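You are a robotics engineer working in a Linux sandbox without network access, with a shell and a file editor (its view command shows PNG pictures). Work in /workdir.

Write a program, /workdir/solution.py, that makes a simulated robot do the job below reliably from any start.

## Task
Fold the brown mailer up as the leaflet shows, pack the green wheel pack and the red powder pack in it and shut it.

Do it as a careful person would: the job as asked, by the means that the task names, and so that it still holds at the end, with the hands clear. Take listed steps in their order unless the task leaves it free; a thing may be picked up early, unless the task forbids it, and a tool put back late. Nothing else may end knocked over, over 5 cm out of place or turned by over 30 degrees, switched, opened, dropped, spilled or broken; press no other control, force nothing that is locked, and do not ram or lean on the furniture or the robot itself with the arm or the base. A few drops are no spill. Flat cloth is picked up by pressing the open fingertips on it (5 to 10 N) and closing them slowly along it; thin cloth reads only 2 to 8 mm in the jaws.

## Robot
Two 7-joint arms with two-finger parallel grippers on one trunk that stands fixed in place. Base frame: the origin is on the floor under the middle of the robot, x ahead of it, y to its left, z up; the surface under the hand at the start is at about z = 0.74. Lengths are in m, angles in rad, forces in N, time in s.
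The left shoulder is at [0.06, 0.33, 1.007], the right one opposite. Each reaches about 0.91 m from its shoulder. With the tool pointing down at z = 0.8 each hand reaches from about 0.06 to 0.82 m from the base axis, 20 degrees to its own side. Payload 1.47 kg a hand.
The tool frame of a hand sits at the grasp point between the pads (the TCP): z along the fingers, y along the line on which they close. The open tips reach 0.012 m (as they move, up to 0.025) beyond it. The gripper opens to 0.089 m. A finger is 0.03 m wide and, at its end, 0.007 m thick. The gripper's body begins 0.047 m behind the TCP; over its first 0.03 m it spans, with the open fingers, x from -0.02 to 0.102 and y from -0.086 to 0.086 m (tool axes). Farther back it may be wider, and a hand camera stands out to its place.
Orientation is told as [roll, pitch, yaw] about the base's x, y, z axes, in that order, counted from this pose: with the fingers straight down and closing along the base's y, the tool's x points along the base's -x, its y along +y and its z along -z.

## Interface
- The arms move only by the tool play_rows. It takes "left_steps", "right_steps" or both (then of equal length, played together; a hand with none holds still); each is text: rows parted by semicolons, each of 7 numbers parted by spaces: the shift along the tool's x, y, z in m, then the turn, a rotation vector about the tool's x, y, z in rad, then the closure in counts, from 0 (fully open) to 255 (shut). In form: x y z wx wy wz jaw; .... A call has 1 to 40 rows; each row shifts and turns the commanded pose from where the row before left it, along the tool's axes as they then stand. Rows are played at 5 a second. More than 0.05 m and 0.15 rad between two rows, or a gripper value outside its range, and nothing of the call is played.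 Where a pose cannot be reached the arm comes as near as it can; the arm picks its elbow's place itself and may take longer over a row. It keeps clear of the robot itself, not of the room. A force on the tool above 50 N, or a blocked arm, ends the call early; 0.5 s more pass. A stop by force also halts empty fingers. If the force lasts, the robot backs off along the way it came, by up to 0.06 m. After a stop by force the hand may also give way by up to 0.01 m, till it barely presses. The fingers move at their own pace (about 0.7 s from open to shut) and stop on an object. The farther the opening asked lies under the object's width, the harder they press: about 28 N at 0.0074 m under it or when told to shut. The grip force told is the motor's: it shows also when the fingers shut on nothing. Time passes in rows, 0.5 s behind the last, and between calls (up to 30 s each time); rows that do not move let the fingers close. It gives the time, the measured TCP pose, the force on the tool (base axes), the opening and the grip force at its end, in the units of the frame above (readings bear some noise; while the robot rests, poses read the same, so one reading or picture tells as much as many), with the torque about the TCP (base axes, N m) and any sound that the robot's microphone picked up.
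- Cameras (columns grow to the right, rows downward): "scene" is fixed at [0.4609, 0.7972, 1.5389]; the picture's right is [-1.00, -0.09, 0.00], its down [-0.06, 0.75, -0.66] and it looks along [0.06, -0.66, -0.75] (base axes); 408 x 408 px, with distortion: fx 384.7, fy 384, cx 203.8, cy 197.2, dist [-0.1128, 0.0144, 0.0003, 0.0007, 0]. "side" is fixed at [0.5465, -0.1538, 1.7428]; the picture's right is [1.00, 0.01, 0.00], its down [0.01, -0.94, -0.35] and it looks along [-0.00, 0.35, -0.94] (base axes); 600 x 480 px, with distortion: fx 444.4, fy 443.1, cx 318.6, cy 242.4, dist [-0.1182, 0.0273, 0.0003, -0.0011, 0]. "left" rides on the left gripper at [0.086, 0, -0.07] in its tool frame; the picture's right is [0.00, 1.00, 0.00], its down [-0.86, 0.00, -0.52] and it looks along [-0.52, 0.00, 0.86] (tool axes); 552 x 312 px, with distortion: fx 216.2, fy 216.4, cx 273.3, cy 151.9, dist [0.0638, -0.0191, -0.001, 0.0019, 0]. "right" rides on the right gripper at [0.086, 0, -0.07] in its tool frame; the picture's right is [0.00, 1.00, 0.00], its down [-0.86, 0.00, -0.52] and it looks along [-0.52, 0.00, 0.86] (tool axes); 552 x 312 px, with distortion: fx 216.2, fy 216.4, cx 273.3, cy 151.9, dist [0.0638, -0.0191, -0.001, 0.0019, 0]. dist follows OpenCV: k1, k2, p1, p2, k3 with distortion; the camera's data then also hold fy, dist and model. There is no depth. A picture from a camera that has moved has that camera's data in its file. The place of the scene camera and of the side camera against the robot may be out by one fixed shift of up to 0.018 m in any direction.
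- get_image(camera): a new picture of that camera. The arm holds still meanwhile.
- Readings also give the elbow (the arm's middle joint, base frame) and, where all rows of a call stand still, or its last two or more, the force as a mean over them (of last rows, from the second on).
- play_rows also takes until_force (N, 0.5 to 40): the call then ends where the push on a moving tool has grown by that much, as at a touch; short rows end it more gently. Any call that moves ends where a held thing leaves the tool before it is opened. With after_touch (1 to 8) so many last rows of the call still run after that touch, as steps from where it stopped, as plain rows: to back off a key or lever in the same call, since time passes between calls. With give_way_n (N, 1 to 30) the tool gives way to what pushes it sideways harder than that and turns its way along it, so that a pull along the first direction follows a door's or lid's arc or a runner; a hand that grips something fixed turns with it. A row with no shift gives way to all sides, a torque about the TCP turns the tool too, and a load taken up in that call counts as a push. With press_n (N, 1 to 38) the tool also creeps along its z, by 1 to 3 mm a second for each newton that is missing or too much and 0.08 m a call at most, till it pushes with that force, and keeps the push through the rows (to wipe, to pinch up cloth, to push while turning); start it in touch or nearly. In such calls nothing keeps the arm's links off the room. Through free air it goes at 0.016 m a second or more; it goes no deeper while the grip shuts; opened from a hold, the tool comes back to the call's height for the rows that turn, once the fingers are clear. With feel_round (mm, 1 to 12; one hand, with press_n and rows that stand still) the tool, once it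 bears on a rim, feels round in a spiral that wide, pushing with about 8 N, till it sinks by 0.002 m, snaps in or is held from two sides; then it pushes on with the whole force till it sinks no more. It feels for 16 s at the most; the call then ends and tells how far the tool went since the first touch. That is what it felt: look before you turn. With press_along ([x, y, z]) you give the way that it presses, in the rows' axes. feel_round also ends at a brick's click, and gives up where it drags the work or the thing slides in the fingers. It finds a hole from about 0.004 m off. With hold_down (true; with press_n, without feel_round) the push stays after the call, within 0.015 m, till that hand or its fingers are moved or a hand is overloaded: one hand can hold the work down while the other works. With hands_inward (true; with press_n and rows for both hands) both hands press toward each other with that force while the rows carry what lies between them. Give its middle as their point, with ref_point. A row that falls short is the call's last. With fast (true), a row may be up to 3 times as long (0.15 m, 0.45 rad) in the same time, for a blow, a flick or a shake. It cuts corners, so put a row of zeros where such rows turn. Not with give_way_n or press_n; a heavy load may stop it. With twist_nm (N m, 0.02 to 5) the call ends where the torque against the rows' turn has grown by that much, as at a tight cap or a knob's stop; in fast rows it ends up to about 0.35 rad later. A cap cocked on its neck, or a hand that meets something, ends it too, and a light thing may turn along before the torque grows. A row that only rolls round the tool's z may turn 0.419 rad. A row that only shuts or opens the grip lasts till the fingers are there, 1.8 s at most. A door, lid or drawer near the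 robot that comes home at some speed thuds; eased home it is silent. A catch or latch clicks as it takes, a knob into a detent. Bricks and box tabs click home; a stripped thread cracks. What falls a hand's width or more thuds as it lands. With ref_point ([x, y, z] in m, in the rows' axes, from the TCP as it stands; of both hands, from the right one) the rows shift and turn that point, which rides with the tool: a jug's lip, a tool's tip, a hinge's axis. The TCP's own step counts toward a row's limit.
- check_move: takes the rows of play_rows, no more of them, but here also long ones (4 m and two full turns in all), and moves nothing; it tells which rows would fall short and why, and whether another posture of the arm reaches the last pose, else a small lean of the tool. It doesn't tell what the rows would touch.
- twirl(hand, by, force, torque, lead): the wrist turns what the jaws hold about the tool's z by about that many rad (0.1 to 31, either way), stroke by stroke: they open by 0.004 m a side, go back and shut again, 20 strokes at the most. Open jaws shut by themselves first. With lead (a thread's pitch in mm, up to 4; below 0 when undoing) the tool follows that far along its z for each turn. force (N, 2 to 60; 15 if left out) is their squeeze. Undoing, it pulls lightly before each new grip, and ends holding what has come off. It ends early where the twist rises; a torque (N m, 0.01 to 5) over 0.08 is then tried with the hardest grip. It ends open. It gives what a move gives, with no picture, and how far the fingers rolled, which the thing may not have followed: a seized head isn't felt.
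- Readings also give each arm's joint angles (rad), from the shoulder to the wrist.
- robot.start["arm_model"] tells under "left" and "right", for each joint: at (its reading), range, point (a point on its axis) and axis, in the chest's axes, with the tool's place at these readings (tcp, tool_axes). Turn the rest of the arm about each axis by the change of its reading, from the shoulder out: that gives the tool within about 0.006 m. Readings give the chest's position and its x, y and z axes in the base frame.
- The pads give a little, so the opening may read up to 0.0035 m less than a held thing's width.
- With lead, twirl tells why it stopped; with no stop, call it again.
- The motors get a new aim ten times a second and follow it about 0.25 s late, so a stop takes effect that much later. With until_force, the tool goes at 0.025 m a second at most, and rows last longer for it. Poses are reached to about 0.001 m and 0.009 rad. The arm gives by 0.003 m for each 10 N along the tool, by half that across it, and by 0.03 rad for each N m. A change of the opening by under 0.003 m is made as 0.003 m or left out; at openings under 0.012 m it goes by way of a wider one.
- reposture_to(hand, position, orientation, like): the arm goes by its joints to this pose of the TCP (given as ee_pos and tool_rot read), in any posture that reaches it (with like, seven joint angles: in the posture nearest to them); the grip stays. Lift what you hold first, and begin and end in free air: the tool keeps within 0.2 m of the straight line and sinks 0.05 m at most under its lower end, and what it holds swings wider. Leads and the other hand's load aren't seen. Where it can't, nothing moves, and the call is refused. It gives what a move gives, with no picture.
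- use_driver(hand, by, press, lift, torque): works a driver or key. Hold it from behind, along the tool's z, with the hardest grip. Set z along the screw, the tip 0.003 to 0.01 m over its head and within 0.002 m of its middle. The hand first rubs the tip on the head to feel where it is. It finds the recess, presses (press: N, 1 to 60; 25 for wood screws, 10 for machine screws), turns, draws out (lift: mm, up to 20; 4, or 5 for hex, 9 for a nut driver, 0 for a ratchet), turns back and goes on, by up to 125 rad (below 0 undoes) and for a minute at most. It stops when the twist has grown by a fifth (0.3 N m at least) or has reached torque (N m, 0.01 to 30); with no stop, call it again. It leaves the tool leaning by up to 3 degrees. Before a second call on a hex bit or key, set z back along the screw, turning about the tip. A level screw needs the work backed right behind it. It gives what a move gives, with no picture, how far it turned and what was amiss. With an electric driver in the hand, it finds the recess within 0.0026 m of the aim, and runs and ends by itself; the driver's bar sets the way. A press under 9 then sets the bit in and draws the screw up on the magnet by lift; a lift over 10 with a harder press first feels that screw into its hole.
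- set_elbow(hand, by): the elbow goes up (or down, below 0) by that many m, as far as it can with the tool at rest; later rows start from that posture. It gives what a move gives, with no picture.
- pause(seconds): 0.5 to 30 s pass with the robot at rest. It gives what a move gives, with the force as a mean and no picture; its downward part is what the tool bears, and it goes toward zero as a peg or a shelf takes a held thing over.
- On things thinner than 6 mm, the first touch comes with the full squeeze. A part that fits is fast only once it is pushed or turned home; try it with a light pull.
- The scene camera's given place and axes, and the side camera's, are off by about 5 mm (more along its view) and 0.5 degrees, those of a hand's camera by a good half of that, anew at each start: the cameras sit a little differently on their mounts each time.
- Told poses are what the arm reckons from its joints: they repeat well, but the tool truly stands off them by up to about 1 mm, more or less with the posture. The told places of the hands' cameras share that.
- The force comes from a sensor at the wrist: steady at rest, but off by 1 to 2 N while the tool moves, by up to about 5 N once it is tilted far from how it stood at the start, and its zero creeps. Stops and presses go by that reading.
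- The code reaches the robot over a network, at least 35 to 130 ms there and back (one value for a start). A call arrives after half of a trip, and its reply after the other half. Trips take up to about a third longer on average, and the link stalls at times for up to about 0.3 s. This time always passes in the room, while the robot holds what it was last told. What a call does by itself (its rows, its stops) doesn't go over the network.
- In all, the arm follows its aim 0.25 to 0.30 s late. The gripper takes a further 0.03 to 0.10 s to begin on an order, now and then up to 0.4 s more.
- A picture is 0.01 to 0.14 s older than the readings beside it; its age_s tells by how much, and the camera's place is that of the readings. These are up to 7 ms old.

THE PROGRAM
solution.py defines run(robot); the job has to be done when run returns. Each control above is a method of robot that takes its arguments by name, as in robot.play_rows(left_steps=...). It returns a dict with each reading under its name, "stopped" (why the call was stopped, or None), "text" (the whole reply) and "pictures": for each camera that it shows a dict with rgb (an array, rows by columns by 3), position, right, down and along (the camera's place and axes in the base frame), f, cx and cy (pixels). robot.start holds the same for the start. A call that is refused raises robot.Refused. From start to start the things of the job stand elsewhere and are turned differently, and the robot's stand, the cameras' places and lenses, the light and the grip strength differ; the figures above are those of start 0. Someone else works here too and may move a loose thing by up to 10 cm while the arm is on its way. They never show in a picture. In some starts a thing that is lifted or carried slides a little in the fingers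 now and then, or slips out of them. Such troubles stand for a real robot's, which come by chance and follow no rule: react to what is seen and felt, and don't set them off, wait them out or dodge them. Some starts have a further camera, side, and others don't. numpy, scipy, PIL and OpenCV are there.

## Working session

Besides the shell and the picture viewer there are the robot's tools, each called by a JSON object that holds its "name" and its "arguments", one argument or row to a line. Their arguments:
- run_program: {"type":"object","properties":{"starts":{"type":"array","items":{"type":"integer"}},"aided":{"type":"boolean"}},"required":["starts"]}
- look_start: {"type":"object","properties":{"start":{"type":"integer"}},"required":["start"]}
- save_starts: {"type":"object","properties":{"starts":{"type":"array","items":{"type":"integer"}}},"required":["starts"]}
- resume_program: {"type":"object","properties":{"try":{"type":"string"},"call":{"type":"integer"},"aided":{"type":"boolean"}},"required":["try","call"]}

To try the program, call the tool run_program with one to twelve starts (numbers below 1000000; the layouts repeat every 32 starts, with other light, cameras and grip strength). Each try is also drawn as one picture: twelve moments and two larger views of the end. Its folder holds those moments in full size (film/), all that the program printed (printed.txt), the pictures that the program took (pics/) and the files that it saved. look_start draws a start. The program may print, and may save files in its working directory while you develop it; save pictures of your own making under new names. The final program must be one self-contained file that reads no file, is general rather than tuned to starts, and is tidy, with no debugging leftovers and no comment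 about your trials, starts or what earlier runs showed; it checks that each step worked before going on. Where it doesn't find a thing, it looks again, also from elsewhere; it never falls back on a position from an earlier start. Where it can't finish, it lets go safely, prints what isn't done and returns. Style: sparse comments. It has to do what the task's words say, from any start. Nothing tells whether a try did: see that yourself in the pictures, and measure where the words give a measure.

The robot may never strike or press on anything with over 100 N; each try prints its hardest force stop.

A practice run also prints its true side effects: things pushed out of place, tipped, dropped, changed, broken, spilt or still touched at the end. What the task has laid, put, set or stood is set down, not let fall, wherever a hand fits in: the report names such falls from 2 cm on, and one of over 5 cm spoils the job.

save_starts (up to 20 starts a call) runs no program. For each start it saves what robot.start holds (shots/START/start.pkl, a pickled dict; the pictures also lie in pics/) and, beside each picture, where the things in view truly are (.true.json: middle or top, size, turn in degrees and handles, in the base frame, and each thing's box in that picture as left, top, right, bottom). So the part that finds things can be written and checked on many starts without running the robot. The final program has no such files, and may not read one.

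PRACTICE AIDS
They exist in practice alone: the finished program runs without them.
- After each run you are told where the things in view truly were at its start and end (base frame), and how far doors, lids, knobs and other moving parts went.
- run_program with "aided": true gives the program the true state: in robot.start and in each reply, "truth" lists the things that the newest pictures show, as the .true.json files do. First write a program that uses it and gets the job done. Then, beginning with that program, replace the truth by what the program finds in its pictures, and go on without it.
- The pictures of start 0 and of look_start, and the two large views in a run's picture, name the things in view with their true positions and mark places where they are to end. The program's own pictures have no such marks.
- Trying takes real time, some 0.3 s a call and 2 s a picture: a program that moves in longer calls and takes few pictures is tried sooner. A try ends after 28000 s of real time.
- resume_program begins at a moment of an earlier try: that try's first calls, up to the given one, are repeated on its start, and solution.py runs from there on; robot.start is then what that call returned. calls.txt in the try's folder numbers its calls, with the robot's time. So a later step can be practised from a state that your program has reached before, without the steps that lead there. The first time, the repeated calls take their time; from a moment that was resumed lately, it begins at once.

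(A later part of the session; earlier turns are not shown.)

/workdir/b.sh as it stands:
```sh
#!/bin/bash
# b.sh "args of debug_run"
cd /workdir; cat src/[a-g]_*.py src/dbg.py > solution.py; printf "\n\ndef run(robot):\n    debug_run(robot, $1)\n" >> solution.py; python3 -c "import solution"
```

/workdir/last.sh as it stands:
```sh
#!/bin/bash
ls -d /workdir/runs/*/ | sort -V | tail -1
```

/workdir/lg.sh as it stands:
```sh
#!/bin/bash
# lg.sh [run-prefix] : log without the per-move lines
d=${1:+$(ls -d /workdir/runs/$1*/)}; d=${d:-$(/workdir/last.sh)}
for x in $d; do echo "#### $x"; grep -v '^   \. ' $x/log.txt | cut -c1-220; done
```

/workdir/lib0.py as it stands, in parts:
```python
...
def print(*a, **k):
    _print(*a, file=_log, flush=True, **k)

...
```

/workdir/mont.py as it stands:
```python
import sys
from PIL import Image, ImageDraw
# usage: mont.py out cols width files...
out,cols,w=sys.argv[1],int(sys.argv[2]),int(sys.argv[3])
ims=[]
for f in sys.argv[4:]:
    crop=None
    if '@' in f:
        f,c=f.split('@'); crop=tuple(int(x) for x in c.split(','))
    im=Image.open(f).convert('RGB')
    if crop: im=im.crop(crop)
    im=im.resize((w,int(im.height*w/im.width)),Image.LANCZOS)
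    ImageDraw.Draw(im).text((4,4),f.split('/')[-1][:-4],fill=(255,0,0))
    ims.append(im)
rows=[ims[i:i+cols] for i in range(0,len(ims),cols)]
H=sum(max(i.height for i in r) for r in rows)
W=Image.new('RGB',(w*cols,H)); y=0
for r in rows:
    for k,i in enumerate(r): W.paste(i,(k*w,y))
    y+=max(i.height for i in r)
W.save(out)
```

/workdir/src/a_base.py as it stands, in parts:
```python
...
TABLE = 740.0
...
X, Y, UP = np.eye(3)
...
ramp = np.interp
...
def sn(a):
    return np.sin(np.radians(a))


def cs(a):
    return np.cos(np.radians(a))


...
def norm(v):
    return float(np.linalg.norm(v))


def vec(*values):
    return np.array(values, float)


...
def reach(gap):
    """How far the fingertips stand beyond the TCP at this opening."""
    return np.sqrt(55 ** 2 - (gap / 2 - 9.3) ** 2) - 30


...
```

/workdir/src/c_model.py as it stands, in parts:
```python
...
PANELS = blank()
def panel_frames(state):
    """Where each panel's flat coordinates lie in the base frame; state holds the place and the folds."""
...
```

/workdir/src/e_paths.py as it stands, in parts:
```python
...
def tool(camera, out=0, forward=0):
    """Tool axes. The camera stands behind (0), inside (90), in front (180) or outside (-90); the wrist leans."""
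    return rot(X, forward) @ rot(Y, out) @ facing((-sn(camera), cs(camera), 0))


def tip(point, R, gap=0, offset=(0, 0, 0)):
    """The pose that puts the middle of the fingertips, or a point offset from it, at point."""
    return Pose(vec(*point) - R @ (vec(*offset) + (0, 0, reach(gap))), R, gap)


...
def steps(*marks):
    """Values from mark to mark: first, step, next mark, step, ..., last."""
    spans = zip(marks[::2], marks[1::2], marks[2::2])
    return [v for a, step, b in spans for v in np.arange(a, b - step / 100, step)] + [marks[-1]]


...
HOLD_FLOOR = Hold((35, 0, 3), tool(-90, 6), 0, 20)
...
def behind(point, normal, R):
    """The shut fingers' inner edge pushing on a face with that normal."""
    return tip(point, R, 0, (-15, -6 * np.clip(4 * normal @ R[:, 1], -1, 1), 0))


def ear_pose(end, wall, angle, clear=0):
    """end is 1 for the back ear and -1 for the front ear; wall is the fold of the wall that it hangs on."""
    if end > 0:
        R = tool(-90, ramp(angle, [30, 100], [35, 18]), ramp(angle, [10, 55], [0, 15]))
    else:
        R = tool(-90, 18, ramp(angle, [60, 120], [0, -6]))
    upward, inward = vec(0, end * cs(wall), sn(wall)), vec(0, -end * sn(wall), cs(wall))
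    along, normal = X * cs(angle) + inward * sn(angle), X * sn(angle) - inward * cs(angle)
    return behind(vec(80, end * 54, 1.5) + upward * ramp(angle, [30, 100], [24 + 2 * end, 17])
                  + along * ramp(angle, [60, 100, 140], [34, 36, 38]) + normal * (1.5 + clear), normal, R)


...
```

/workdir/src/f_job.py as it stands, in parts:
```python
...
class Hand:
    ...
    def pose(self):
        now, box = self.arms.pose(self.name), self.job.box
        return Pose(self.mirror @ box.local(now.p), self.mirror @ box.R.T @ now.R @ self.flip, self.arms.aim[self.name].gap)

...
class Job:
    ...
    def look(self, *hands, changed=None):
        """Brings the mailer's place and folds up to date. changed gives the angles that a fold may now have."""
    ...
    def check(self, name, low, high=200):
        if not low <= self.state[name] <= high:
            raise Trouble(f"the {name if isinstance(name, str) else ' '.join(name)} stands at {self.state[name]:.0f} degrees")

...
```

```bash
cd /workdir && ./lg.sh; grep '^   \. ' $(./last.sh)/log.txt | tail -8 | cut -c1-220
```

```text
#### /workdir/runs/054_start20/
== 4 raise the back wall c69 t149 g[-450.6   55.8   10. ] y20 r[263.5 118.1   9. ] y-10
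 L0 c70 t149 r ag0.97/178 at(487 1 -89) e(0.3 -1.0 0.2) | F82/82
 L1 c80 t174 l ag0.76/148 at(486 3 -89) e(-0.3 0.3 0.3) | F82 B30/28 L-1/1
 L2 c95 t226 r ag0.93/128 at(486 2 -90) e(0.1 -0.3 0.4) | F82/82 B79/78 L0/1
== 5 fold the left ears c95 t226 g[-449.3   53.8   10. ] y21 r[264.2 122.    9. ] y-9
  >> c96 ['stopped in row 3 (left hand): the held thing left the tool; the commanded pose is now the measured one']
 L3 c105 t241 l ag0.91/126 at(487 3 -89) e(0.4 -0.4 0.3) | F82/82 B78/78
 L4 c112 t266 l ag0.79/112 at(493 -1 -94) e(1.1 -0.6 0.2) | F82/82 B75/72 lbe45/75
  File "solution.py", line 1289, in <lambda>
    ("fold the left ears", lambda: self.fold_ears(self.left)),
                                   ~~~~~~~~~~~~~~^^^^^^^^^^^
  File "solution.py", line 1059, in fold_ears
    self.check(name, 55)
    ~~~~~~~~~~^^^^^^^^^^

== END c113 t266 FAIL 5 fold the left ears: the left back ear stands at 45 degrees | e(1.1 -0.6 0.2) F82 B72 lbe75 g[-455.2   14.4   10. ] y25 r[251.7 133.8   9. ] y-5
   . c101 t237 n7 l[129.8 -20.4 190.3] F[-0.2  0.3 -0.1] r[34.6  0.7  4.1] F[ 3.1 -6.9 19.3] | e(0.8 -1.4 0.2) F82 B78
   . c102 t238 n4 l[129.8 -20.4 190.3] F[-0.   0.1  0. ] r[34.7  0.7  4.2] F[ 2.  -4.6 19.2] | e(0.8 -1.4 0.2) F82 B78
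   . c103 t240 n4 l[129.8 -20.4 190.3] F[-0.   0.1  0. ] r[34.6  0.7  4.2] F[ 1.8 -3.7 20.1] | e(0.8 -1.4 0.2) F82 B78
   . c104 t241 n4 l[129.8 -20.4 190.2] F[-0.2  0.3  0. ] r[34.6  0.8  4.2] F[ 1.  -2.2 19.3] | e(0.8 -1.4 0.2) F82 B78
   . c107 t250 n27 l[64.1 29.6 16.8] F[ 0.1 -0.5  0.3] r[38.2  1.9  3.9] F[ 5.3  0.5 20.8] | e(-3.4 -6.1 4.0) F82 B77 lbe128 lw14
   . c109 t262 n6 l[103.9  33.2  24.2] F[-0.3  0.2 -0.1] r[37.8  1.9  3.9] F[ 4.9  0.9 20.4] | e(-2.8 -6.2 4.4) F82 B72 lbe75 lw14
   . c110 t264 n1 l[155.   32.7  84.5] F[-0.3 -0.2  0.1] r[37.7  1.9  3.9] F[ 4.9  0.8 19.7] | e(-2.8 -6.2 4.4) F82 B72 lbe75 lw14
   . c111 t266 n2 l[130.8 -20.7 189.2] F[-0.5  0.1 -0.3] r[37.7  2.1  4.2] F[ 4.2  1.1 19.7] | e(-2.9 -6.3 4.4) F82 B72 lbe75
```

```bash
cd /workdir && d=$(./last.sh); ls $d/film $d/pics; grep -n 'def ear' -A28 steps.py | cut -c1-200; grep -E 'ear|e1|lbe' runs/035_start4/log.txt | cut -c1-200 | head -20
```

```text
/workdir/runs/054_start20//film:
00_149s.png
01_157s.png
02_169s.png
03_178s.png
04_194s.png
05_214s.png
06_214s.png
07_226s.png
08_238s.png
09_260s.png
10_266s.png
11_266s.png

/workdir/runs/054_start20//pics:
090_right.json
090_right.png
091_right.json
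091_right.png
103_left.json
103_left.png
122_right.json
122_right.png
133_left.json
133_left.png
141_left.json
141_left.png
142_scene.json
142_scene.png
194:def ear_pose(A, h, sy, e, b=80, gap=0):
195-    s = SIDE[h]
196-    R = A.tool(h, -90, I(e, [30, 100], [35, 18]), I(e, [10, 55], [0, 15])) if sy > 0 else A.tool(h, -90, 18, I(e, [60, 120], [0, -6]))
197-    r = I(e, [0, 60, 100, 140], [34, 34, 36, 38]); k = I(e, [30, 100], [26, 17]) if sy > 0 else I(e, [30, 100], [22, 17])
198-    u = np.array([0, sy * cs(b), sn(b)]); nrm = np.array([0, -sy * sn(b), cs(b)]); X = np.array([s, 0, 0.])
199-    d = X * cs(e) + nrm * sn(e); back = X * sn(e) - nrm * cs(e)
200-    c = np.array([s * 80, sy * 54, 1.5]) + u * k + d * r + back * (1.5 + gap)
201-    bt = R.T @ A.B.v(*back)
202-    return A.tcp(c, R, [-15, -6 * np.clip(bt[1] * 4, -1, 1), 0]), R, 255
203-
204:def ears(A, h, top=144, dwell=10):
205-    s = SIDE[h]
206-    for sy in (1, -1):
207-        p, R, _ = ear_pose(A, h, sy, 0, gap=14)
208-        out = A.B.v(s * .06, 0, .06)
209-        if sy > 0: posture(A, h, p + out + [0, 0, .03], R)
210-        A.one(h, [(p + out, R, 255), (p, R, 255)])
211-        A.one(h, [ear_pose(A, h, sy, e) for e in range(0, 91, 6)]); A.st("e90", [h])
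212-        A.one(h, [ear_pose(A, h, sy, e) for e in range(96, top + 1, 6)]); A.st("e%d" % top, [h]); A.pic(h)
213-        A.last = A.robot.pause(seconds=dwell)
214-        A.one(h, [ear_pose(A, h, sy, e) for e in range(top - 10, 65, -12)])
215-        p, R, _ = A.cmd[h] + (0,)
216-        A.one(h, [(p + A.B.v(s * .05, 0, .06), R)]); A.pic(h); A.st("free", [h])
217-
218-def side_raise(A, h):
219-    s = SIDE[h]; P = Pad(A, h, (s, 0), 0, 50, -s)
220-    w = P((s * 225, 0, 130), 6); posture(A, h, w[0], w[1])
221-    pry(A, P, (s * 215.3, -14), 125, 30, 4)
222-    A.look(); P = Pad(A, h, (s, 0), 0, 50, -s)
223-    def at(t):
224-        if t <= 60: return P((s * (83.3 + 130 * cs(t) + 1.5 * sn(t)), 0, 1.5 + 130 * sn(t) - 1.5 * cs(t)), 30, v=I(t, [15, 40], [6, 13]))
225-        return P((s * (83.3 + 117 * cs(t) + 1.5 * sn(t)), 0, 1.5 + 117 * sn(t) - 1.5 * cs(t)), 30)
226-    A.one(h, [at(t) for t in np.arange(15, 46, 2)]); A.pic(h); A.st("s45", [h])
227-    A.one(h, [at(t) for t in range(48, 73, 3)]); A.pic(h); A.st("s72", [h])
228-    A.one(h, [at(t) for t in range(75, 94, 3)]); A.pic(h); A.st("s93", [h])
229-    A.one(h, [P((s * 130, 0, 105), 30), P((s * 200, 0, 110), 20), P((s * 250, 0, 150), 10)]); A.pic(h); A.st("free", [h])
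230-
231-def lead(A, h, x, z, out, g=28, fwd=7, y=-12, yaw=0):
232-    """pose with the pad's tip edge of the inner finger at x, z"""
e90        t=153 r[96.  23.3 20.3] F[0.4 0.3 0.2] oF[-5.8 -1.6 19.7] | M[0.502, -0.003, 0.741] y-85.0 t0 F=81 B=86 lfe=-1 rfe=-1 lbe=-1 rbe=86 rw=6
e144       t=156 r[64.2 29.7 15.9] F[ 0.6 -0.6  0.6] oF[-5.3 -1.4 19.7] | M[0.502, -0.003, 0.741] y-85.0 t0 F=81 B=78 lfe=-1 rfe=-1 lbe=-1 rbe=130 rw=6
free       t=170 r[155.5  32.1  82.5] F[-0.5  0.1  0.1] oF[-4.4 -0.4 18.9] | M[0.502, -0.004, 0.741] y-85.0 t0 F=81 B=72 lfe=-1 rfe=-1 lbe=-1 rbe=77 rw=6
e90        t=176 r[ 96.7 -22.   20.6] F[ 2.3 -0.8  0.4] oF[-4.7 -1.2 21.2] | M[0.502, -0.004, 0.741] y-85.0 t0 F=92 B=72 lfe=-1 rfe=88 lbe=-1 rbe=77
e144       t=178 r[ 64.2 -27.9  17.7] F[0.8 0.9 1. ] oF[-4.7 -1.2 20.9] | M[0.502, -0.004, 0.741] y-85.0 t0 F=72 B=72 lfe=-1 rfe=154 lbe=-1 rbe=77
free       t=192 r[155.1 -31.4  81.8] F[-0.5  0.1  0.4] oF[-3.3 -0.4 18.5] | M[0.502, -0.004, 0.741] y-85.0 t0 F=72 B=72 lfe=-1 rfe=91 lbe=-1 rbe=77
swap       t=196 l[-151.1   -1.2  122.4] F[-0.  -0.3 -0.4] ERR4.7 r[150.4   0.1 130.1] F[ 0.5 -0.1  0.1] | M[0.502, -0.004, 0.741] y-85.0 t0 lfe=-1 rfe=91 lbe=-1 rbe=77 rw=6
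hold       t=202 r[34.4  2.   4.1] F[ 3.7 -7.2 20. ] oF[-0.  -0.1 -0.3] | M[0.503, -0.003, 0.741] y-85.0 t0 F=72 B=72 lfe=-1 rfe=91 lbe=-1 rbe=77 rw=6
e90        t=208 l[-95.5  23.3  20.2] F[-1.6  0.2 -0.4] oF[ 3.3 -6.  19.5] | M[0.504, -0.003, 0.741] y-85.0 t0 F=72 B=86 lfe=-1 rfe=91 lbe=90 rbe=77
e144       t=211 l[-64.6  28.4  15.6] F[-0.9 -0.5  0. ] oF[ 3.1 -5.7 19.5] | M[0.504, -0.003, 0.741] y-85.0 t0 F=72 B=80 lfe=-1 rfe=91 lbe=141 rbe=77
free       t=224 l[-154.2   31.4   82. ] F[-0.5 -0.2 -0.8] oF[ 3.8 -5.5 20.2] | M[0.504, -0.003, 0.741] y-85.0 t0 F=72 B=76 rfe=91 lbe=84 rbe=77
e90        t=230 l[-96.3 -21.9  20.8] F[-1.1 -0.3 -0.5] oF[ 3.  -4.2 20.1] | M[0.505, -0.003, 0.741] y-85.0 t0 F=88 B=76 lfe=89 rfe=91 lbe=84 rbe=77
e144       t=233 l[-64.  -28.6  17.7] F[-0.9  0.5 -0.3] oF[ 3.3 -3.9 19.6] | M[0.505, -0.003, 0.741] y-85.0 t0 F=78 B=76 lfe=146 rfe=91 lbe=84 rbe=77
free       t=246 l[-155.   -31.2   81.4] F[-0.3  0.  -0.5] oF[ 2.7 -3.4 19.5] | M[0.505, -0.003, 0.741] y-85.0 t0 F=78 B=76 lfe=86 rfe=91 lbe=84 rbe=77
```

```bash
cd /workdir && d=$(./last.sh); python3 -c "
from PIL import Image
print(Image.open('$d/film/09_260s.png').size)"; python3 mont.py v/a.png 2 600 $d/film/08_238s.png $d/film/09_260s.png $d/pics/133_left.png $d/pics/141_left.png
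```

```text
(640, 400)
```

View /workdir/v/a.png

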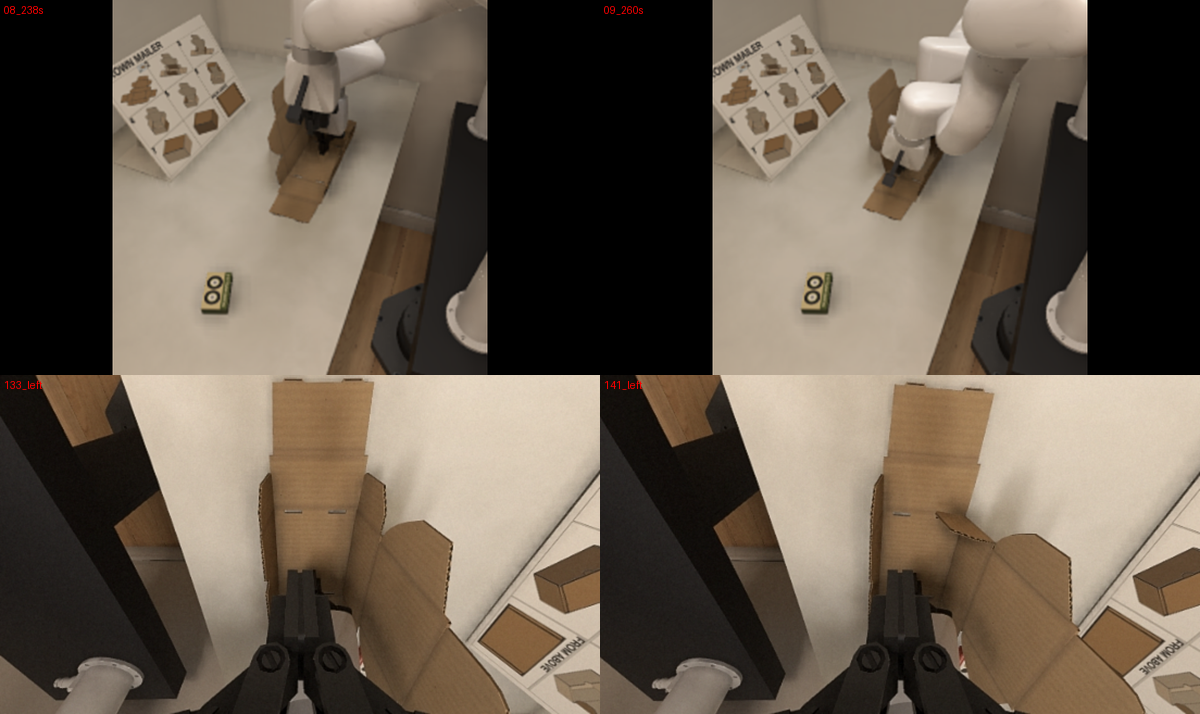

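```bash
cd /workdir && cat coll.py | cut -c1-200 | head -60
```

```text
import os; os.chdir('/workdir')
exec(open('lib0.py').read()); exec(open('kin.py').read()); exec(open('steps.py').read()); exec(open('model.py').read())
from scipy.spatial import cKDTree
def boxpts(lo, hi, d=4):
    g = [np.linspace(a, b, max(2, int(abs(b - a) / d) + 1)) for a, b in zip(lo, hi)]
    P = np.stack(np.meshgrid(*g), -1).reshape(-1, 3)
    return P[np.any((P == lo) | (P == hi), 1)]
def rod(a, b, r, hx, d=5):
    out = []
    for f in np.linspace(0, 1, max(2, int(np.linalg.norm(np.subtract(a, b)) / d))):
        c = np.array(a) * (1 - f) + np.array(b) * f
        out += [(x, c[0] + r * cs(t), c[1] + r * sn(t)) for x in (-hx, 0, hx) for t in range(0, 360, 45)]
    return np.array(out)
def gripper(g):
    t = tipz(g); G = {}
    for s in (-1, 1):
        m = np.array([1, s, 1])
        G["tip%+d" % s] = np.vstack([boxpts((-15, g / 2, t - 17), (15, g / 2 + 6, t), 2), boxpts((-15, g / 2, t - 36), (15, g / 2 + 9.5, t - 17), 3)]) * m
        G["link%+d" % s] = np.vstack([rod((g / 2 + 7, t - 40), (g / 2 + 26, t - 61), 7, 10), rod((g / 2 + 26, t - 61), (35, -91), 8, 12), rod((g / 2 + 11, t - 46), (20, -76), 7, 19)]) * m
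    G["body"] = np.vstack([boxpts((-20, -30, -70), (20, 30, -47), 6), boxpts((-37, -48, -150), (37, 48, -70), 7), boxpts((-72, -18, -142), (-37, 18, -95), 6)])
    G["wrist"] = np.array([(45 * cs(a), 45 * sn(a), z) for a in range(0, 360, 15) for z in range(-300, -149, 10)])
    G["cam"] = np.vstack([boxpts((70, -21, -88), (104, 21, -55), 5), np.linspace((37, 0, -150), (90, 0, -88), 15)])
    return G
def hand_pts(B, w):
    p, R, j = w; g = 88.8 * (1 - j / 255)
    return {k: (B.R.T @ ((p - B.o)[:, None] * 1000 + R @ v.T)).T for k, v in gripper(g).items()}
def pdist(P, R, t, poly):
    q = (P - t) @ R; poly = np.array(poly, np.float32)
    a = poly; b = np.roll(poly, -1, 0); d = b - a
    u = np.clip(((q[:, None, :2] - a) * d).sum(-1) / (d * d).sum(-1), 0, 1)
    e = np.linalg.norm(q[:, None, :2] - a - u[..., None] * d, axis=-1).min(1)
    cr = ((a[:, 1] > q[:, None, 1]) != (b[:, 1] > q[:, None, 1])) & (q[:, None, 0] < d[:, 0] * (q[:, None, 1] - a[:, 1]) / np.where(d[:, 1] == 0, 1e-9, d[:, 1]) + a[:, 0])
    e[cr.sum(1) % 2 == 1] = 0
    return np.hypot(e, q[:, 2]) - 1.5
def check(B, hands, folds, lim=8):
    F = panel_frames(folds); H = [hand_pts(B, w) for w in hands]; out = []
    for i, h in enumerate(H):
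        for k, P in h.items():
            if P[:, 2].min() < lim and not k.startswith("tip"): out.append("%d%s-table %.0f" % (i, k, P[:, 2].min()))
            for n, (R, t) in F.items():
                d = pdist(P, R, t, PANELS[n][3]).min()
                if d < lim: out.append("%d%s-%s %.0f" % (i, k, n if isinstance(n, str) else n[0] + "LR"[n[1] > 0], d))
    if len(H) == 2:
        for k, P in H[0].items():
            T = cKDTree(P)
            for l, Q in H[1].items():
                d = T.query(Q)[0].min()
                if d < 2 * lim: out.append("%s|%s %.0f" % (k, l, d))
    return out
def view(B, hands, folds, S=1.3):
    F = panel_frames(folds); ims = []
    for ax, o in (((0, 2), (260, 280)), ((1, 2), (200, 280)), ((0, 1), (260, 150))):
        im = np.full((int(300 * S), int((520 if ax[0] == 0 else 400) * S), 3), 255, np.uint8)
        pr = lambda P: np.int32(np.stack([(P[:, ax[0]] + o[0]) * S, (o[1] - P[:, ax[1]]) * S], 1))
        for w, c in zip(hands, ((200, 120, 0), (0, 0, 220))):
            for P in hand_pts(B, w).values():
                for u in pr(P): cv2.circle(im, tuple(map(int, u)), 0, c)
        for n, (R, t) in F.items():
            cv2.polylines(im, [pr(np.c_[PANELS[n][3], np.zeros(len(PANELS[n][3]))] @ R.T + t)], True, (0, 90, 0), 1, cv2.LINE_AA)
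        ims.append(im)
```

```bash
cd /workdir && cat > cl.py <<'E'
"""clearance tool for the paths in src (right hand, box frame)"""
import os, glob; os.chdir('/workdir')
exec("".join(open(f).read() for f in sorted(glob.glob('src/[a-f]_*.py'))))
from scipy.spatial import cKDTree
np.set_printoptions(precision=1, suppress=True, linewidth=200)
def boxpts(lo, hi, d=4):
    g = [np.linspace(a, b, max(2, int(abs(b - a) / d) + 1)) for a, b in zip(lo, hi)]
    P = np.stack(np.meshgrid(*g), -1).reshape(-1, 3)
    return P[np.any((P == lo) | (P == hi), 1)]
def rod(a, b, r, hx, d=5):
    out = []
    for f in np.linspace(0, 1, max(2, int(np.linalg.norm(np.subtract(a, b)) / d))):
        c = np.array(a) * (1 - f) + np.array(b) * f
        out += [(x, c[0] + r * cs(t), c[1] + r * sn(t)) for x in (-hx, 0, hx) for t in range(0, 360, 45)]
    return np.array(out)
_G = {}
def gripper(g):
    g = round(max(g, 0))
    if g in _G: return _G[g]
    t = reach(g); G = {}
    for s in (-1, 1):
        m = np.array([1, s, 1])
        G["tip%+d" % s] = np.vstack([boxpts((-15, g / 2, t - 17), (15, g / 2 + 6, t), 2), boxpts((-15, g / 2, t - 36), (15, g / 2 + 9.5, t - 17), 3)]) * m
        G["link%+d" % s] = np.vstack([rod((g / 2 + 7, t - 40), (g / 2 + 26, t - 61), 7, 10), rod((g / 2 + 26, t - 61), (35, -91), 8, 12), rod((g / 2 + 11, t - 46), (20, -76), 7, 19)]) * m
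    G["body"] = np.vstack([boxpts((-20, -30, -70), (20, 30, -47), 6), boxpts((-37, -48, -150), (37, 48, -70), 7)])
    G["box"] = boxpts((-72, -18, -142), (-37, 18, -95), 6)
    G["wrist"] = np.array([(45 * cs(a), 45 * sn(a), z) for a in range(0, 360, 15) for z in range(-300, -149, 10)])
    G["cam"] = np.vstack([boxpts((70, -21, -88), (104, 21, -55), 5), np.linspace((37, 0, -150), (90, 0, -88), 15)])
    _G[g] = G
    return G
def hand_pts(pose, s=1): return {k: (v @ pose.R.T + pose.p) * (s, 1, 1) for k, v in gripper(pose.gap).items()}
def pdist(P, R, t, poly):
    q = (P - t) @ R; a = poly; b = np.roll(poly, -1, 0); d = b - a
    u = np.clip(((q[:, None, :2] - a) * d).sum(-1) / (d * d).sum(-1), 0, 1)
    e = np.linalg.norm(q[:, None, :2] - a - u[..., None] * d, axis=-1).min(1)
    cr = ((a[:, 1] > q[:, None, 1]) != (b[:, 1] > q[:, None, 1])) & (q[:, None, 0] < d[:, 0] * (q[:, None, 1] - a[:, 1]) / np.where(d[:, 1] == 0, 1e-9, d[:, 1]) + a[:, 0])
    e[cr.sum(1) % 2 == 1] = 0
    return np.hypot(e, q[:, 2]) - 1.5
def short(k): return k[0].upper() if isinstance(k, str) else k[0][0] + "".join(w[0] for w in k[1].split())
KEY = {short(k): k for k in PANELS}; KEY["F"] = "front"; KEY["Fl"] = "floor"
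def frames(**folds):
    st = defaultdict(float, {KEY[k]: v for k, v in folds.items()})
    return {("Fl" if n == "floor" else short(n)): (R, t - TABLE * UP, part.corners[:len(part.corners) // 2, :2]) for n, (part, R, t) in zip(PANELS, panel_frames(st))}
def clear(pose, folds, other=None, lim=8, skip=()):
    F = frames(**folds); H = [hand_pts(pose)] + ([hand_pts(other, -1)] if other else []); out = {}
    for k, P in H[0].items():
        if P[:, 2].min() < lim and not k.startswith("tip"): out[k + "-table"] = P[:, 2].min()
        for n, (R, t, poly) in F.items():
            if (k[:3], n) in skip: continue
            c = np.r_[poly.mean(0), 0] @ R.T + t; near = P[np.linalg.norm(P - c, axis=1) < 125 + lim]
            d = pdist(near, R, t, poly).min() if len(near) else 99
            if d < lim: out[k + "-" + n] = d
        if other:
            T = cKDTree(P)
            for l, Q in H[1].items():
                d = T.query(Q, distance_upper_bound=2 * lim)[0].min()
                if d < 2 * lim: out[k + "|" + l] = d
    return out
def show(d): return " ".join("%s %.0f" % kv for kv in d.items())
def draw(pose, folds, other=None, S=1.3):
    F = frames(**folds); ims = []
    for ax, o in (((0, 2), (200, 280)), ((1, 2), (150, 280)), ((0, 1), (200, 150))):
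        im = np.full((int(300 * S), int((460 if ax[0] == 0 else 330) * S), 3), 255, np.uint8)
        pr = lambda P: np.int32(np.stack([(P[:, ax[0]] + o[0]) * S, (o[1] - P[:, ax[1]]) * S], 1))
        for h, c in zip([hand_pts(pose)] + ([hand_pts(other, -1)] if other else []), ((200, 120, 0), (0, 0, 220))):
            for P in h.values():
                for u in pr(P): cv2.circle(im, tuple(map(int, u)), 0, c)
        for n, (R, t, poly) in F.items():
            cv2.polylines(im, [pr(np.c_[poly, np.zeros(len(poly))] @ R.T + t)], True, (0, 90, 0), 1, cv2.LINE_AA)
        ims.append(im)
    return np.hstack(ims)
def held(h): return tip(h.point, h.R, h.gap)
E
cat > t10.py <<'E'
exec(open('/workdir/cl.py').read())
for B in (78, 86):
  print("B", B)
  for a in steps(0, 12, 144):
    print(a, show(clear(ear_pose(1, 78, a), dict(F=82, B=B, rbe=a), held(HOLD_FLOOR), 12, {("tip", "rbe")})))
E
python3 t10.py
```

```text
B 78
0.0 link-1-rbe 11 tip+1-ro 8 link+1-rbe 8
12.0 tip-1-ro 9 tip+1-ro 8 tip+1-rt 11 link+1-rbe 8
24.0 tip-1-ro 10 tip+1-ro 9 link+1-rbe 8
36.0 tip-1-ro 12 tip+1-ro 11 link+1-rbe 9
48.0 tip+1-ro 12 link+1-rbe 10
60.0 link+1-rbe 11
72.0 link+1-rbe 12
84.0 
96.0 link-1-rbe 12 tip+1-ro 12
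108.0 tip-1-ro 12 tip+1-ro 10
120.0 tip-1-ro 11 tip+1-Fl 12 tip+1-ro 10 box|box 23
132.0 tip-1-Fl 11 tip-1-ro 11 tip+1-Fl 9 tip+1-ro 9 box|box 17
144 tip-1-Fl 10 tip-1-ro 10 tip+1-Fl 8 tip+1-ro 9 box|box 10
B 86
0.0 tip+1-ro 8 link+1-rbe 7
12.0 tip-1-ro 9 tip+1-ro 8 tip+1-rt 11 link+1-rbe 10
24.0 tip-1-ro 10 tip+1-ro 9 link+1-rbe 11
36.0 tip-1-ro 12 tip+1-ro 11
48.0 tip+1-ro 12 body-rw 6
60.0 body-rw 3
72.0 link-1-rw 10 body-rw 6
84.0 body-rw 11
96.0 link-1-rbe 11 tip+1-ro 12
108.0 tip-1-ro 12 link-1-rbe 12 tip+1-ro 10
120.0 tip-1-ro 11 link-1-rbe 11 tip+1-Fl 12 tip+1-ro 10 box|box 23
132.0 tip-1-Fl 11 tip-1-ro 11 link-1-rbe 9 tip+1-Fl 9 tip+1-ro 9 body-rw 10 box|box 17
144 tip-1-Fl 10 tip-1-ro 10 link-1-L 12 link-1-rbe 8 link-1-rw 9 tip+1-Fl 8 tip+1-ro 9 body-L 10 body-rw 4 box|box 10
```

```bash
cd /workdir && cat > t10.py <<'E'
exec(open('/workdir/cl.py').read())
def ep(R, wall, angle, end=1):
    upward, inward = vec(0, end * cs(wall), sn(wall)), vec(0, -end * sn(wall), cs(wall))
    along, normal = X * cs(angle) + inward * sn(angle), X * sn(angle) - inward * cs(angle)
    return behind(vec(80, end * 54, 1.5) + upward * ramp(angle, [30, 100], [24 + 2 * end, 17])
                  + along * ramp(angle, [60, 100, 140], [34, 36, 38]) + normal * 1.5, normal, R)
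for a in (0, 24, 36, 48, 60, 72, 90, 120, 144):
    print("a", a, "   fwd 0, 8, 15, 22, 29  (wing/lid clearance, ear clearance, other)")
    for out in (18, 26, 35, 43):
        row = []
        for fwd in (0, 8, 15, 22, 29):
            pose = ep(tool(-90, out, fwd), 78, a)
            c = clear(pose, dict(F=84, B=92 if a > 20 else 80, rbe=a), None, 25, {("tip", "rbe"), ("lin", "rbe")})
            c2 = clear(pose, dict(F=84, B=78, rbe=a), None, 25, {("tip", "rbe")})
            w = min([v for k, v in c.items() if k.endswith(("-rw", "-L"))] + [25]); e = min([v for k, v in c2.items() if k.endswith("-rbe")] + [25])
            o = min([v for k, v in c2.items() if not k.startswith("tip") and not k.endswith(("-rbe", "-rw", "-L"))] + [25])
            row.append("%3.0f%3.0f%3.0f" % (w, e, o))
        print("  out", out, " | ".join(row))
E
python3 t10.py
```

```text
a 0    fwd 0, 8, 15, 22, 29  (wing/lid clearance, ear clearance, other)
  out 18  -1  9 25 |  -1 10 25 |  -1 10 25 |   1 10 25 |  14 12 25
  out 26   9  8 25 |   9 10 25 |   9 10 25 |   8 10 25 |  16 11 25
  out 35  17  8 23 |  22 10 21 |  23 10 19 |  23 10 18 |  25 10 16
  out 43  25  9  3 |  25 11  2 |  25 11  0 |  25 10 -1 |  25 10 -1
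a 24    fwd 0, 8, 15, 22, 29  (wing/lid clearance, ear clearance, other)
  out 18  -1  8 25 |  -1  8 25 |  -1  8 25 |   0 10 25 |  -0 10 25
  out 26   6  8 25 |   6  7 25 |   7  8 25 |   6  9 25 |   6 10 25
  out 35  17  9 25 |  18  8 24 |  21  9 22 |  20 10 21 |  21 11 19
  out 43  25 11  6 |  25 11  4 |  25 11  3 |  25 11  2 |  25 12  2
a 36    fwd 0, 8, 15, 22, 29  (wing/lid clearance, ear clearance, other)
  out 18  -1  8 25 |  -1  7 25 |   1  7 25 |  -1  7 25 |   5  9 25
  out 26   3  9 25 |   3  8 25 |   3  7 25 |   3  8 25 |   7  9 25
  out 35  15 11 25 |  17 10 25 |  17 10 23 |  17 10 21 |  18 11 20
  out 43  24 14  7 |  25 13  5 |  25 13  4 |  25 13  3 |  25 13  2
a 48    fwd 0, 8, 15, 22, 29  (wing/lid clearance, ear clearance, other)
  out 18   0  9 25 |  -1  7 25 |  -1  6 25 |  -1  6 25 |   9  8 25
  out 26   1 11 25 |   2  9 25 |  -1  8 25 |  -1  9 25 |  11 10 25
  out 35  13 13 25 |  13 12 24 |  13 12 23 |  13 12 21 |  16 12 19
  out 43  20 15  6 |  23 14  5 |  25 14  3 |  25 15  3 |  25 15  2
a 60    fwd 0, 8, 15, 22, 29  (wing/lid clearance, ear clearance, other)
  out 18  -1 10 25 |  -1  9 25 |  -1  7 25 |   2  7 25 |  11  9 25
  out 26   0 12 25 |  -1 11 25 |  -1 11 25 |   1 11 25 |  14 11 25
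  out 35   7 14 25 |   7 13 24 |   8 13 22 |   7 14 20 |  16 15 19
  out 43  16 17  6 |  19 16  4 |  19 16  3 |  19 17  2 |  23 18  2
a 72    fwd 0, 8, 15, 22, 29  (wing/lid clearance, ear clearance, other)
  out 18  -1 10 25 |  -1 10 25 |  -1 10 25 |   5 10 25 |  15 11 25
  out 26  -0 13 25 |  -1 12 25 |  -0 12 25 |   4 13 25 |  15 15 25
  out 35   1 16 25 |   2 16 23 |   1 16 21 |   5 16 20 |  18 18 18
  out 43  11 20  5 |  14 19  3 |  13 19  2 |  14 20  1 |  21 21  1
a 90    fwd 0, 8, 15, 22, 29  (wing/lid clearance, ear clearance, other)
  out 18  -1  9 25 |  -1 10 25 |   1 11 25 |  12 12 25 |  23 12 19
  out 26  -1 14 25 |  -1 14 25 |   1 15 25 |  12 15 25 |  22 16 21
  out 35  -1 19 22 |  -1 19 20 |   1 19 18 |  12 20 16 |  22 20 14
  out 43   3 24  4 |   3 24  1 |   3 24 -1 |  13 24 -3 |  23 24 -4
a 120    fwd 0, 8, 15, 22, 29  (wing/lid clearance, ear clearance, other)
  out 18  -1  7 20 |  -0 11 25 |   3 14 25 |  14 16 22 |  24 18 12
  out 26  -1 12 19 |  -0 15 25 |   2 17 25 |  12 20 20 |  22 22 10
  out 35  -1 16 19 |  -0 19 15 |   2 21 12 |  12 23  9 |  21 25  6
  out 43   1 20 -1 |   0 23 -2 |   2 25 -4 |  11 25 -7 |  20 25 -8
a 144    fwd 0, 8, 15, 22, 29  (wing/lid clearance, ear clearance, other)
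  out 18  -1  4  9 |  -1  9 16 |  -1 13 23 |   4 17 21 |  14 21 10
  out 26  -1  7  9 |  -1 12 15 |  -1 15 20 |   2 19 20 |  11 23  9
  out 35  -1  8  7 |  -1 14 13 |  -1 18 10 |   1 21  7 |  10 24  4
  out 43  -1 10 -0 |  -1 15 -4 |  -1 19 -6 |   1 22 -9 |   9 24-10
```

```bash
cd /workdir && python3 - <<'E'
p='src/e_paths.py'; s=open(p).read()
s=s.replace("R = tool(-90, ramp(angle, [30, 100], [35, 18]), ramp(angle, [10, 55], [0, 15]))","R = tool(-90, ramp(angle, [66, 102], [35, 21]), ramp(angle, [10, 55, 100, 144], [0, 28, 28, 22]))")
open(p,'w').write(s)
p='src/f_job.py'; s=open(p).read()
s=s.replace("""            self.check(name, 55)

    def raise_flap""","""            self.check(name, 35)
            self.state[name] = 85

    def raise_flap""")
open(p,'w').write(s)
E
cat > t10.py <<'E'
exec(open('/workdir/cl.py').read())
for a in steps(0, 24, 144):
    print(a, show(clear(ear_pose(1, 78, a), dict(F=82, B=90 if 20<a<125 else 80, rbe=a), held(HOLD_FLOOR), 12, {("tip", "rbe"),("tip","ro"),("tip","Fl")})), "||",
      show(clear(ear_pose(-1, 82, a), dict(F=92 if 20<a<125 else 80, B=78, rfe=a, rbe=85), held(HOLD_FLOOR), 12, {("tip", "rfe"),("tip","ro"),("tip","Fl")})))
E
python3 t10.py; ./b.sh 'resume=("054_start20",5)'
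```

```text
0.0 link-1-rbe 11 link+1-rbe 7 || link-1-rfe 6 link+1-rfe 8
24.0 link+1-rbe 12 || link-1-rfe 10
48.0  || link-1-rfe 12
72.0  || link-1-rfe 12
96.0  || link+1-rfe 8
120.0  || link-1-rbe 8 link+1-rfe 4 box|box 23
144 box|box 17 || link-1-rbe 10 link+1-rfe 7 box|box 11
```

{"name": "resume_program", "arguments": {
  "try": "054_start20",
  "call": 95,
  "aided": true
}}

```text
start 20: the program ran to its end; ended at 368 s after 58 calls; force stops 0; side effects: ml box is still touched; ml box right inner is still touched; picture: runs/055_start20/film.png
truly, at the start (base frame, m): brown mailer middle [0.499, 0.034, 0.741], turned -101.0 degrees; green wheel pack middle [0.536, 0.452, 0.75], turned -69.0 degrees; brown mailer inside top [0.503, 0.033, 0.743], turned -101.0 degrees; red powder pack middle [0.541, -0.193, 0.749], turned -101.0 degrees; brown mailer left inner wall middle [0.533, 0.215, 0.741], turned to 0.0 degrees (shut 90.0, open 0.0); brown mailer right inner wall middle [0.465, -0.147, 0.741], turned to 0.0 degrees (shut 90.0, open 0.0); brown mailer right wall top middle [0.472, -0.113, 0.741], turned to 0.0 degrees (shut 90.0, open 0.0); brown mailer left wall top middle [0.527, 0.181, 0.741], turned to 0.0 degrees (shut 90.0, open 0.0); brown mailer right outer wall middle [0.478, -0.079, 0.741], turned to -0.0 degrees (shut 90.0, open 0.0); brown mailer left front ear middle [0.435, 0.151, 0.741], turned to -0.0 degrees (shut 90.0, open 0.0); brown mailer right front ear middle [0.397, -0.053, 0.741], turned to -0.0 degrees (shut 90.0, open 0.0); brown mailer left outer wall middle [0.52, 0.147, 0.741], turned to -0.0 degrees (shut 90.0, open 0.0); brown mailer right back ear middle [0.563, -0.084, 0.741], turned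 to 0.0 degrees (shut 90.0, open 0.0); brown mailer front wall middle [0.415, 0.049, 0.741], turned to 0.0 degrees (shut 90.0, open 0.0); brown mailer left back ear middle [0.601, 0.12, 0.741], turned to 0.0 degrees (shut 90.0, open 0.0); brown mailer back wall middle [0.583, 0.018, 0.741], turned to -0.0 degrees (shut 90.0, open 0.0)
truly, at the end (base frame, m): brown mailer middle [0.488, 0.003, 0.741], turned -90.0 degrees; green wheel pack middle [0.536, 0.452, 0.75], turned -69.0 degrees; brown mailer inside top [0.492, 0.003, 0.743], turned -90.0 degrees; red powder pack middle [0.61, -0.261, 0.749], turned -99.0 degrees; brown mailer right inner wall middle [0.49, -0.178, 0.767], turned to 5.5 degrees (shut 90.0, open 0.0); brown mailer left front ear middle [0.451, 0.084, 0.776], turned to 85.4 degrees (shut 90.0, open 0.0); brown mailer left back ear middle [0.527, 0.086, 0.777], turned to 83.1 degrees (shut 90.0, open 0.0); brown mailer right wall top middle [0.489, -0.146, 0.754], turned to 6.2 degrees (shut 90.0, open 0.0); brown mailer front wall middle [0.428, 0.002, 0.772], turned to 78.6 degrees (shut 90.0, open 0.0); brown mailer back wall middle [0.551, 0.003, 0.772], turned to 73.8 degrees (shut 90.0, open 0.0); brown mailer left outer wall middle [0.487, 0.118, 0.742], turned to 0.1 degrees (shut 90.0, open 0.0); brown mailer right outer wall middle [0.489, -0.112, 0.747], turned to 10.5 degrees (shut 90.0, open 0.0); brown mailer left wall top middle [0.487, 0.152, 0.742], turned to -0.5 degrees (shut 90.0, open 0.0); brown mailer right back ear middle [0.528, -0.079, 0.777], turned to 84.6 degrees (shut 90.0, open 0.0); brown mailer right front ear middle [0.452, -0.08, 0.776], turned to 85.2 degrees (shut 90.0, open 0.0); brown mailer lid middle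 [0.574, 0.003, 0.853], turned to 0.6 degrees (shut 90.0, open 0.0)
truly, parts that move: brown mailer left inner wall turns from 90 (shut) to 0 (open) degrees: 0 at the start, 0 to 0.6 on the way, 0.4 at the end; brown mailer right inner wall turns from 90 (shut) to 0 (open) degrees: 0 at the start, 0 to 5.5 on the way, 5.5 at the end; brown mailer right wall top turns from 90 (shut) to 0 (open) degrees: 0 at the start, 0 to 6.2 on the way, 6.2 at the end; brown mailer left wall top turns from 90 (shut) to 0 (open) degrees: 0 at the start, -0.5 to 0 on the way, -0.5 at the end; brown mailer right outer wall turns from 90 (shut) to 0 (open) degrees: -0 at the start, -0 to 10.6 on the way, 10.5 at the end; brown mailer left front ear turns from 90 (shut) to 0 (open) degrees: -0 at the start, -1.1 to 145.2 on the way, 85.4 at the end; brown mailer right front ear turns from 90 (shut) to 0 (open) degrees: -0 at the start, -1.1 to 144.2 on the way, 85.2 at the end; brown mailer left outer wall turns from 90 (shut) to 0 (open) degrees: -0 at the start, -0 to 0.1 on the way, 0.1 at the end
```

```bash
cd /workdir && ./lg.sh; grep '^   \. ' $(./last.sh)/log.txt | tail -8 | cut -c1-220
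```

```text
#### /workdir/runs/055_start20/
== 5 fold the left ears c95 t226 g[-449.3   53.8   10. ] y21 r[264.2 122.    9. ] y-9
  >> c96 ['stopped in row 3 (left hand): the held thing left the tool; the commanded pose is now the measured one']
 L0 c105 t241 l ag0.92/124 at(487 2 -89) e(0.2 -0.3 0.2) | F82/82 B78/78
 L1 c112 t266 l ag0.91/140 at(486 3 -90) e(-0.0 -1.3 0.0) | F82/82 B74/74 lbe81/83
 L2 c113 t266 l ag0.89/136 at(486 3 -90) e(0.0 -1.0 -0.0) | F83/82 B74/74
 L3 c120 t290 l ag0.88/144 at(486 3 -90) e(-0.1 -0.8 -0.0) | F81/80 B74/74 lfe80/86
== 6 fold the right ears c120 t290 g[-449.    52.4   10. ] y21 r[264.4 122.1   9. ] y-9
 L4 c129 t304 r ag0.91/125 at(487 2 -89) e(-0.1 -1.1 0.2) | F80/80 B75/74
 L5 c136 t329 r ag0.90/140 at(487 2 -89) e(-0.2 -0.4 0.2) | F80/79 B74/74 rbe80/85
 L6 c137 t329 r ag0.91/141 at(488 2 -90) e(-0.0 -0.1 0.1) | F80/79 B74/74
 L7 c144 t352 r ag0.95/161 at(487 3 -89) e(-0.4 -0.8 0.3) | F79/79 B74/74 rfe80/85
== 7 roll the right side c144 t352 g[-448.6   53.6   10. ] y20 r[265.1 120.    9. ] y-10
 L8 c145 t352 r ag0.96/155 at(488 2 -89) e(-0.0 -0.4 0.2) | F79/79 B74/74
 L9 c152 t367 r ag0.25/35 at(488 2 -89) e(0.2 -0.6 0.1) | F79/79 B74/74 ro0/11 rt0/6 ri0/6
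  File "solution.py", line 1110, in fold_right_side
    self.raise_flap(self.right)
    ~~~~~~~~~~~~~~~^^^^^^^^^^^^
  File "solution.py", line 1068, in raise_flap
    self.look(hand, changed={name: range(0, 25, 2)})
    ~~~~~~~~~^^^^^^^^^^^^^^^^^^^^^^^^^^^^^^^^^^^^^^^
  File "solution.py", line 1378, in look2
    try: return look(*hands, **k)
                ~~~~^^^^^^^^^^^^^

== END c153 t367 FAIL 7 roll the right side: the mailer is not seen | e(0.2 -0.6 0.1) F79 B74 lfe85 lbe83 rfe85 rbe85 ro10 rt6 ri6 g[-449.1   52.4   10. ] y20 r[264.5 120.1   9. ] y-10
   . c141 t350 n6 l[34.9  0.1  4.5] F[ 0.  -1.2 20.2] r[105.  -31.1  21.4] F[ 0.4 -0.6  0.3] | e(0.3 -0.4 0.1) F79 B74 lfe86 lbe83 rfe85 rbe85
   . c142 t351 n1 l[34.9  0.1  4.5] F[ 0.2 -1.1 19.7] r[154.5 -31.4  81. ] F[0.8 0.1 0.1] | e(0.3 -0.4 0.1) F79 B74 lfe86 lbe83 rfe85 rbe85
   . c143 t352 n2 l[34.9  0.1  4.5] F[-0.5 -1.2 19. ] r[131.  -19.7 190.1] F[0.7 0.4 0.3] | e(0.3 -0.2 0.1) F79 B74 lfe85 lbe83 rfe85 rbe85
   . c147 t357 n2 l[34.6  0.3  4.5] F[-0.2 -1.4 20.2] r[195.6   2.6   7.4] F[ 0.3 -0.3  0.1] w50.4 | e(-0.0 -0.5 0.2) F79 B74 lfe85 lbe83 rfe85 rbe85
   . c148 t358 n1 STOP l[34.6  0.3  4.5] F[-0.2 -1.3 19.7] r[195.7   2.2   3.4] F[ 0.4 -0.   0.4] w50.4 | e(-0.0 -0.5 0.2) F79 B74 lfe85 lbe83 rfe85 rbe85
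   . c149 t360 n5 l[34.6  0.3  4.5] F[-0.3 -1.4 19.6] r[189.8   2.3   3.1] F[2.9 0.9 2.3] w50.8 | e(-0.0 -0.5 0.2) F79 B74 lfe85 lbe83 rfe85 rbe85
   . c150 t364 n18 l[34.9  0.4  4.5] F[ 0.8 -1.5 20.3] r[188.1  -1.6  24. ] F[ 3.8 -0.   0.2] w50.8 | e(0.0 -0.6 0.1) F79 B74 lfe85 lbe83 rfe85 rbe85 ro4 rt4 ri3
   . c151 t367 n10 l[34.9  0.4  4.5] F[ 0.3 -1.3 19.7] r[181.8  -1.   39.5] F[ 1.6  0.6 -0.1] w50.4 | e(0.2 -0.6 0.1) F79 B74 lfe85 lbe83 rfe85 rbe85 ro10 rt6 ri6
```

```bash
cd /workdir && python3 - <<'E'
p='src/f_job.py'; s=open(p).read()
s=s.replace("""        self.look(hand, changed={name: range(0, 25, 2)})
        self.check(name, 6)
""","")
open(p,'w').write(s)
E
./b.sh 'resume=("055_start20",7)'
```

```text
(no output)
```

{"name": "resume_program", "arguments": {
  "try": "055_start20",
  "call": 144,
  "aided": true
}}

```text
start 20: the program ran to its end; ended at 435 s after 35 calls; force stops 0; side effects: ml box left front ear is still touched; ml box left dust is still touched; ml box left back ear is still touched; picture: runs/056_start20/film.png
truly, at the start (base frame, m): brown mailer middle [0.499, 0.034, 0.741], turned -101.0 degrees; green wheel pack middle [0.536, 0.452, 0.75], turned -69.0 degrees; brown mailer inside top [0.503, 0.033, 0.743], turned -101.0 degrees; red powder pack middle [0.541, -0.193, 0.749], turned -101.0 degrees; brown mailer left inner wall middle [0.533, 0.215, 0.741], turned to 0.0 degrees (shut 90.0, open 0.0); brown mailer right inner wall middle [0.465, -0.147, 0.741], turned to 0.0 degrees (shut 90.0, open 0.0); brown mailer right wall top middle [0.472, -0.113, 0.741], turned to 0.0 degrees (shut 90.0, open 0.0); brown mailer left wall top middle [0.527, 0.181, 0.741], turned to 0.0 degrees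 (shut 90.0, open 0.0); brown mailer right outer wall middle [0.478, -0.079, 0.741], turned to -0.0 degrees (shut 90.0, open 0.0); brown mailer left front ear middle [0.435, 0.151, 0.741], turned to -0.0 degrees (shut 90.0, open 0.0); brown mailer right front ear middle [0.397, -0.053, 0.741], turned to -0.0 degrees (shut 90.0, open 0.0); brown mailer left outer wall middle [0.52, 0.147, 0.741], turned to -0.0 degrees (shut 90.0, open 0.0); brown mailer right back ear middle [0.563, -0.084, 0.741], turned to 0.0 degrees (shut 90.0, open 0.0); brown mailer front wall middle [0.415, 0.049, 0.741], turned to 0.0 degrees (shut 90.0, open 0.0); brown mailer left back ear middle [0.601, 0.12, 0.741], turned to 0.0 degrees (shut 90.0, open 0.0); brown mailer back wall middle [0.583, 0.018, 0.741], turned to -0.0 degrees (shut 90.0, open 0.0)
truly, at the end (base frame, m): brown mailer middle [0.491, 0.002, 0.742], turned -91.0 degrees; green wheel pack middle [0.536, 0.452, 0.75], turned -69.0 degrees; brown mailer inside top [0.495, 0.002, 0.743], turned -91.0 degrees; red powder pack middle [0.61, -0.261, 0.749], turned -99.0 degrees; brown mailer left front ear middle [0.464, 0.082, 0.771], turned to 89.7 degrees (shut 90.0, open 0.0); brown mailer left back ear middle [0.523, 0.083, 0.772], turned to 85.7 degrees (shut 90.0, open 0.0); brown mailer left outer wall middle [0.493, 0.117, 0.742], turned to 0.5 degrees (shut 90.0, open 0.0); brown mailer left lid wing middle [0.556, 0.096, 0.856], turned to -0.7 degrees (shut 90.0, open 0.0); brown mailer left wall top middle [0.494, 0.152, 0.742], turned to -0.4 degrees (shut 90.0, open 0.0); brown mailer front wall middle [0.439, 0.003, 0.773], turned to 92.5 degrees (shut 90.0, open 0.0); brown mailer back wall middle [0.546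, 0.001, 0.773], turned to 89.2 degrees (shut 90.0, open 0.0); brown mailer lid middle [0.554, 0.001, 0.856], turned to -8.0 degrees (shut 90.0, open 0.0); brown mailer left inner wall middle [0.495, 0.186, 0.742], turned to 0.4 degrees (shut 90.0, open 0.0); brown mailer right lid wing middle [0.552, -0.094, 0.857], turned to 1.2 degrees (shut 90.0, open 0.0); brown mailer right inner wall middle [0.489, -0.094, 0.811], turned to 64.7 degrees (shut 90.0, open 0.0); brown mailer right wall top middle [0.489, -0.122, 0.794], turned to 37.8 degrees (shut 90.0, open 0.0)
truly, parts that move: brown mailer left inner wall turns from 90 (shut) to 0 (open) degrees: 0 at the start, 0 to 0.6 on the way, 0.4 at the end; brown mailer right inner wall turns from 90 (shut) to 0 (open) degrees: 0 at the start, 0 to 112.5 on the way, 64.7 at the end; brown mailer right wall top turns from 90 (shut) to 0 (open) degrees: 0 at the start, 0 to 69.2 on the way, 37.8 at the end; brown mailer left wall top turns from 90 (shut) to 0 (open) degrees: 0 at the start, -0.5 to 0 on the way, -0.4 at the end; brown mailer right outer wall turns from 90 (shut) to 0 (open) degrees: -0 at the start, -0 to 90.1 on the way, 85.8 at the end; brown mailer left front ear turns from 90 (shut) to 0 (open) degrees: -0 at the start, -1 to 145.2 on the way, 89.7 at the end; brown mailer right front ear turns from 90 (shut) to 0 (open) degrees: -0 at the start, -1 to 144.2 on the way, 88.8 at the end; brown mailer left outer wall turns from 90 (shut) to 0 (open) degrees: -0 at the start, -0 to 0.5 on the way, 0.5 at the end
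```

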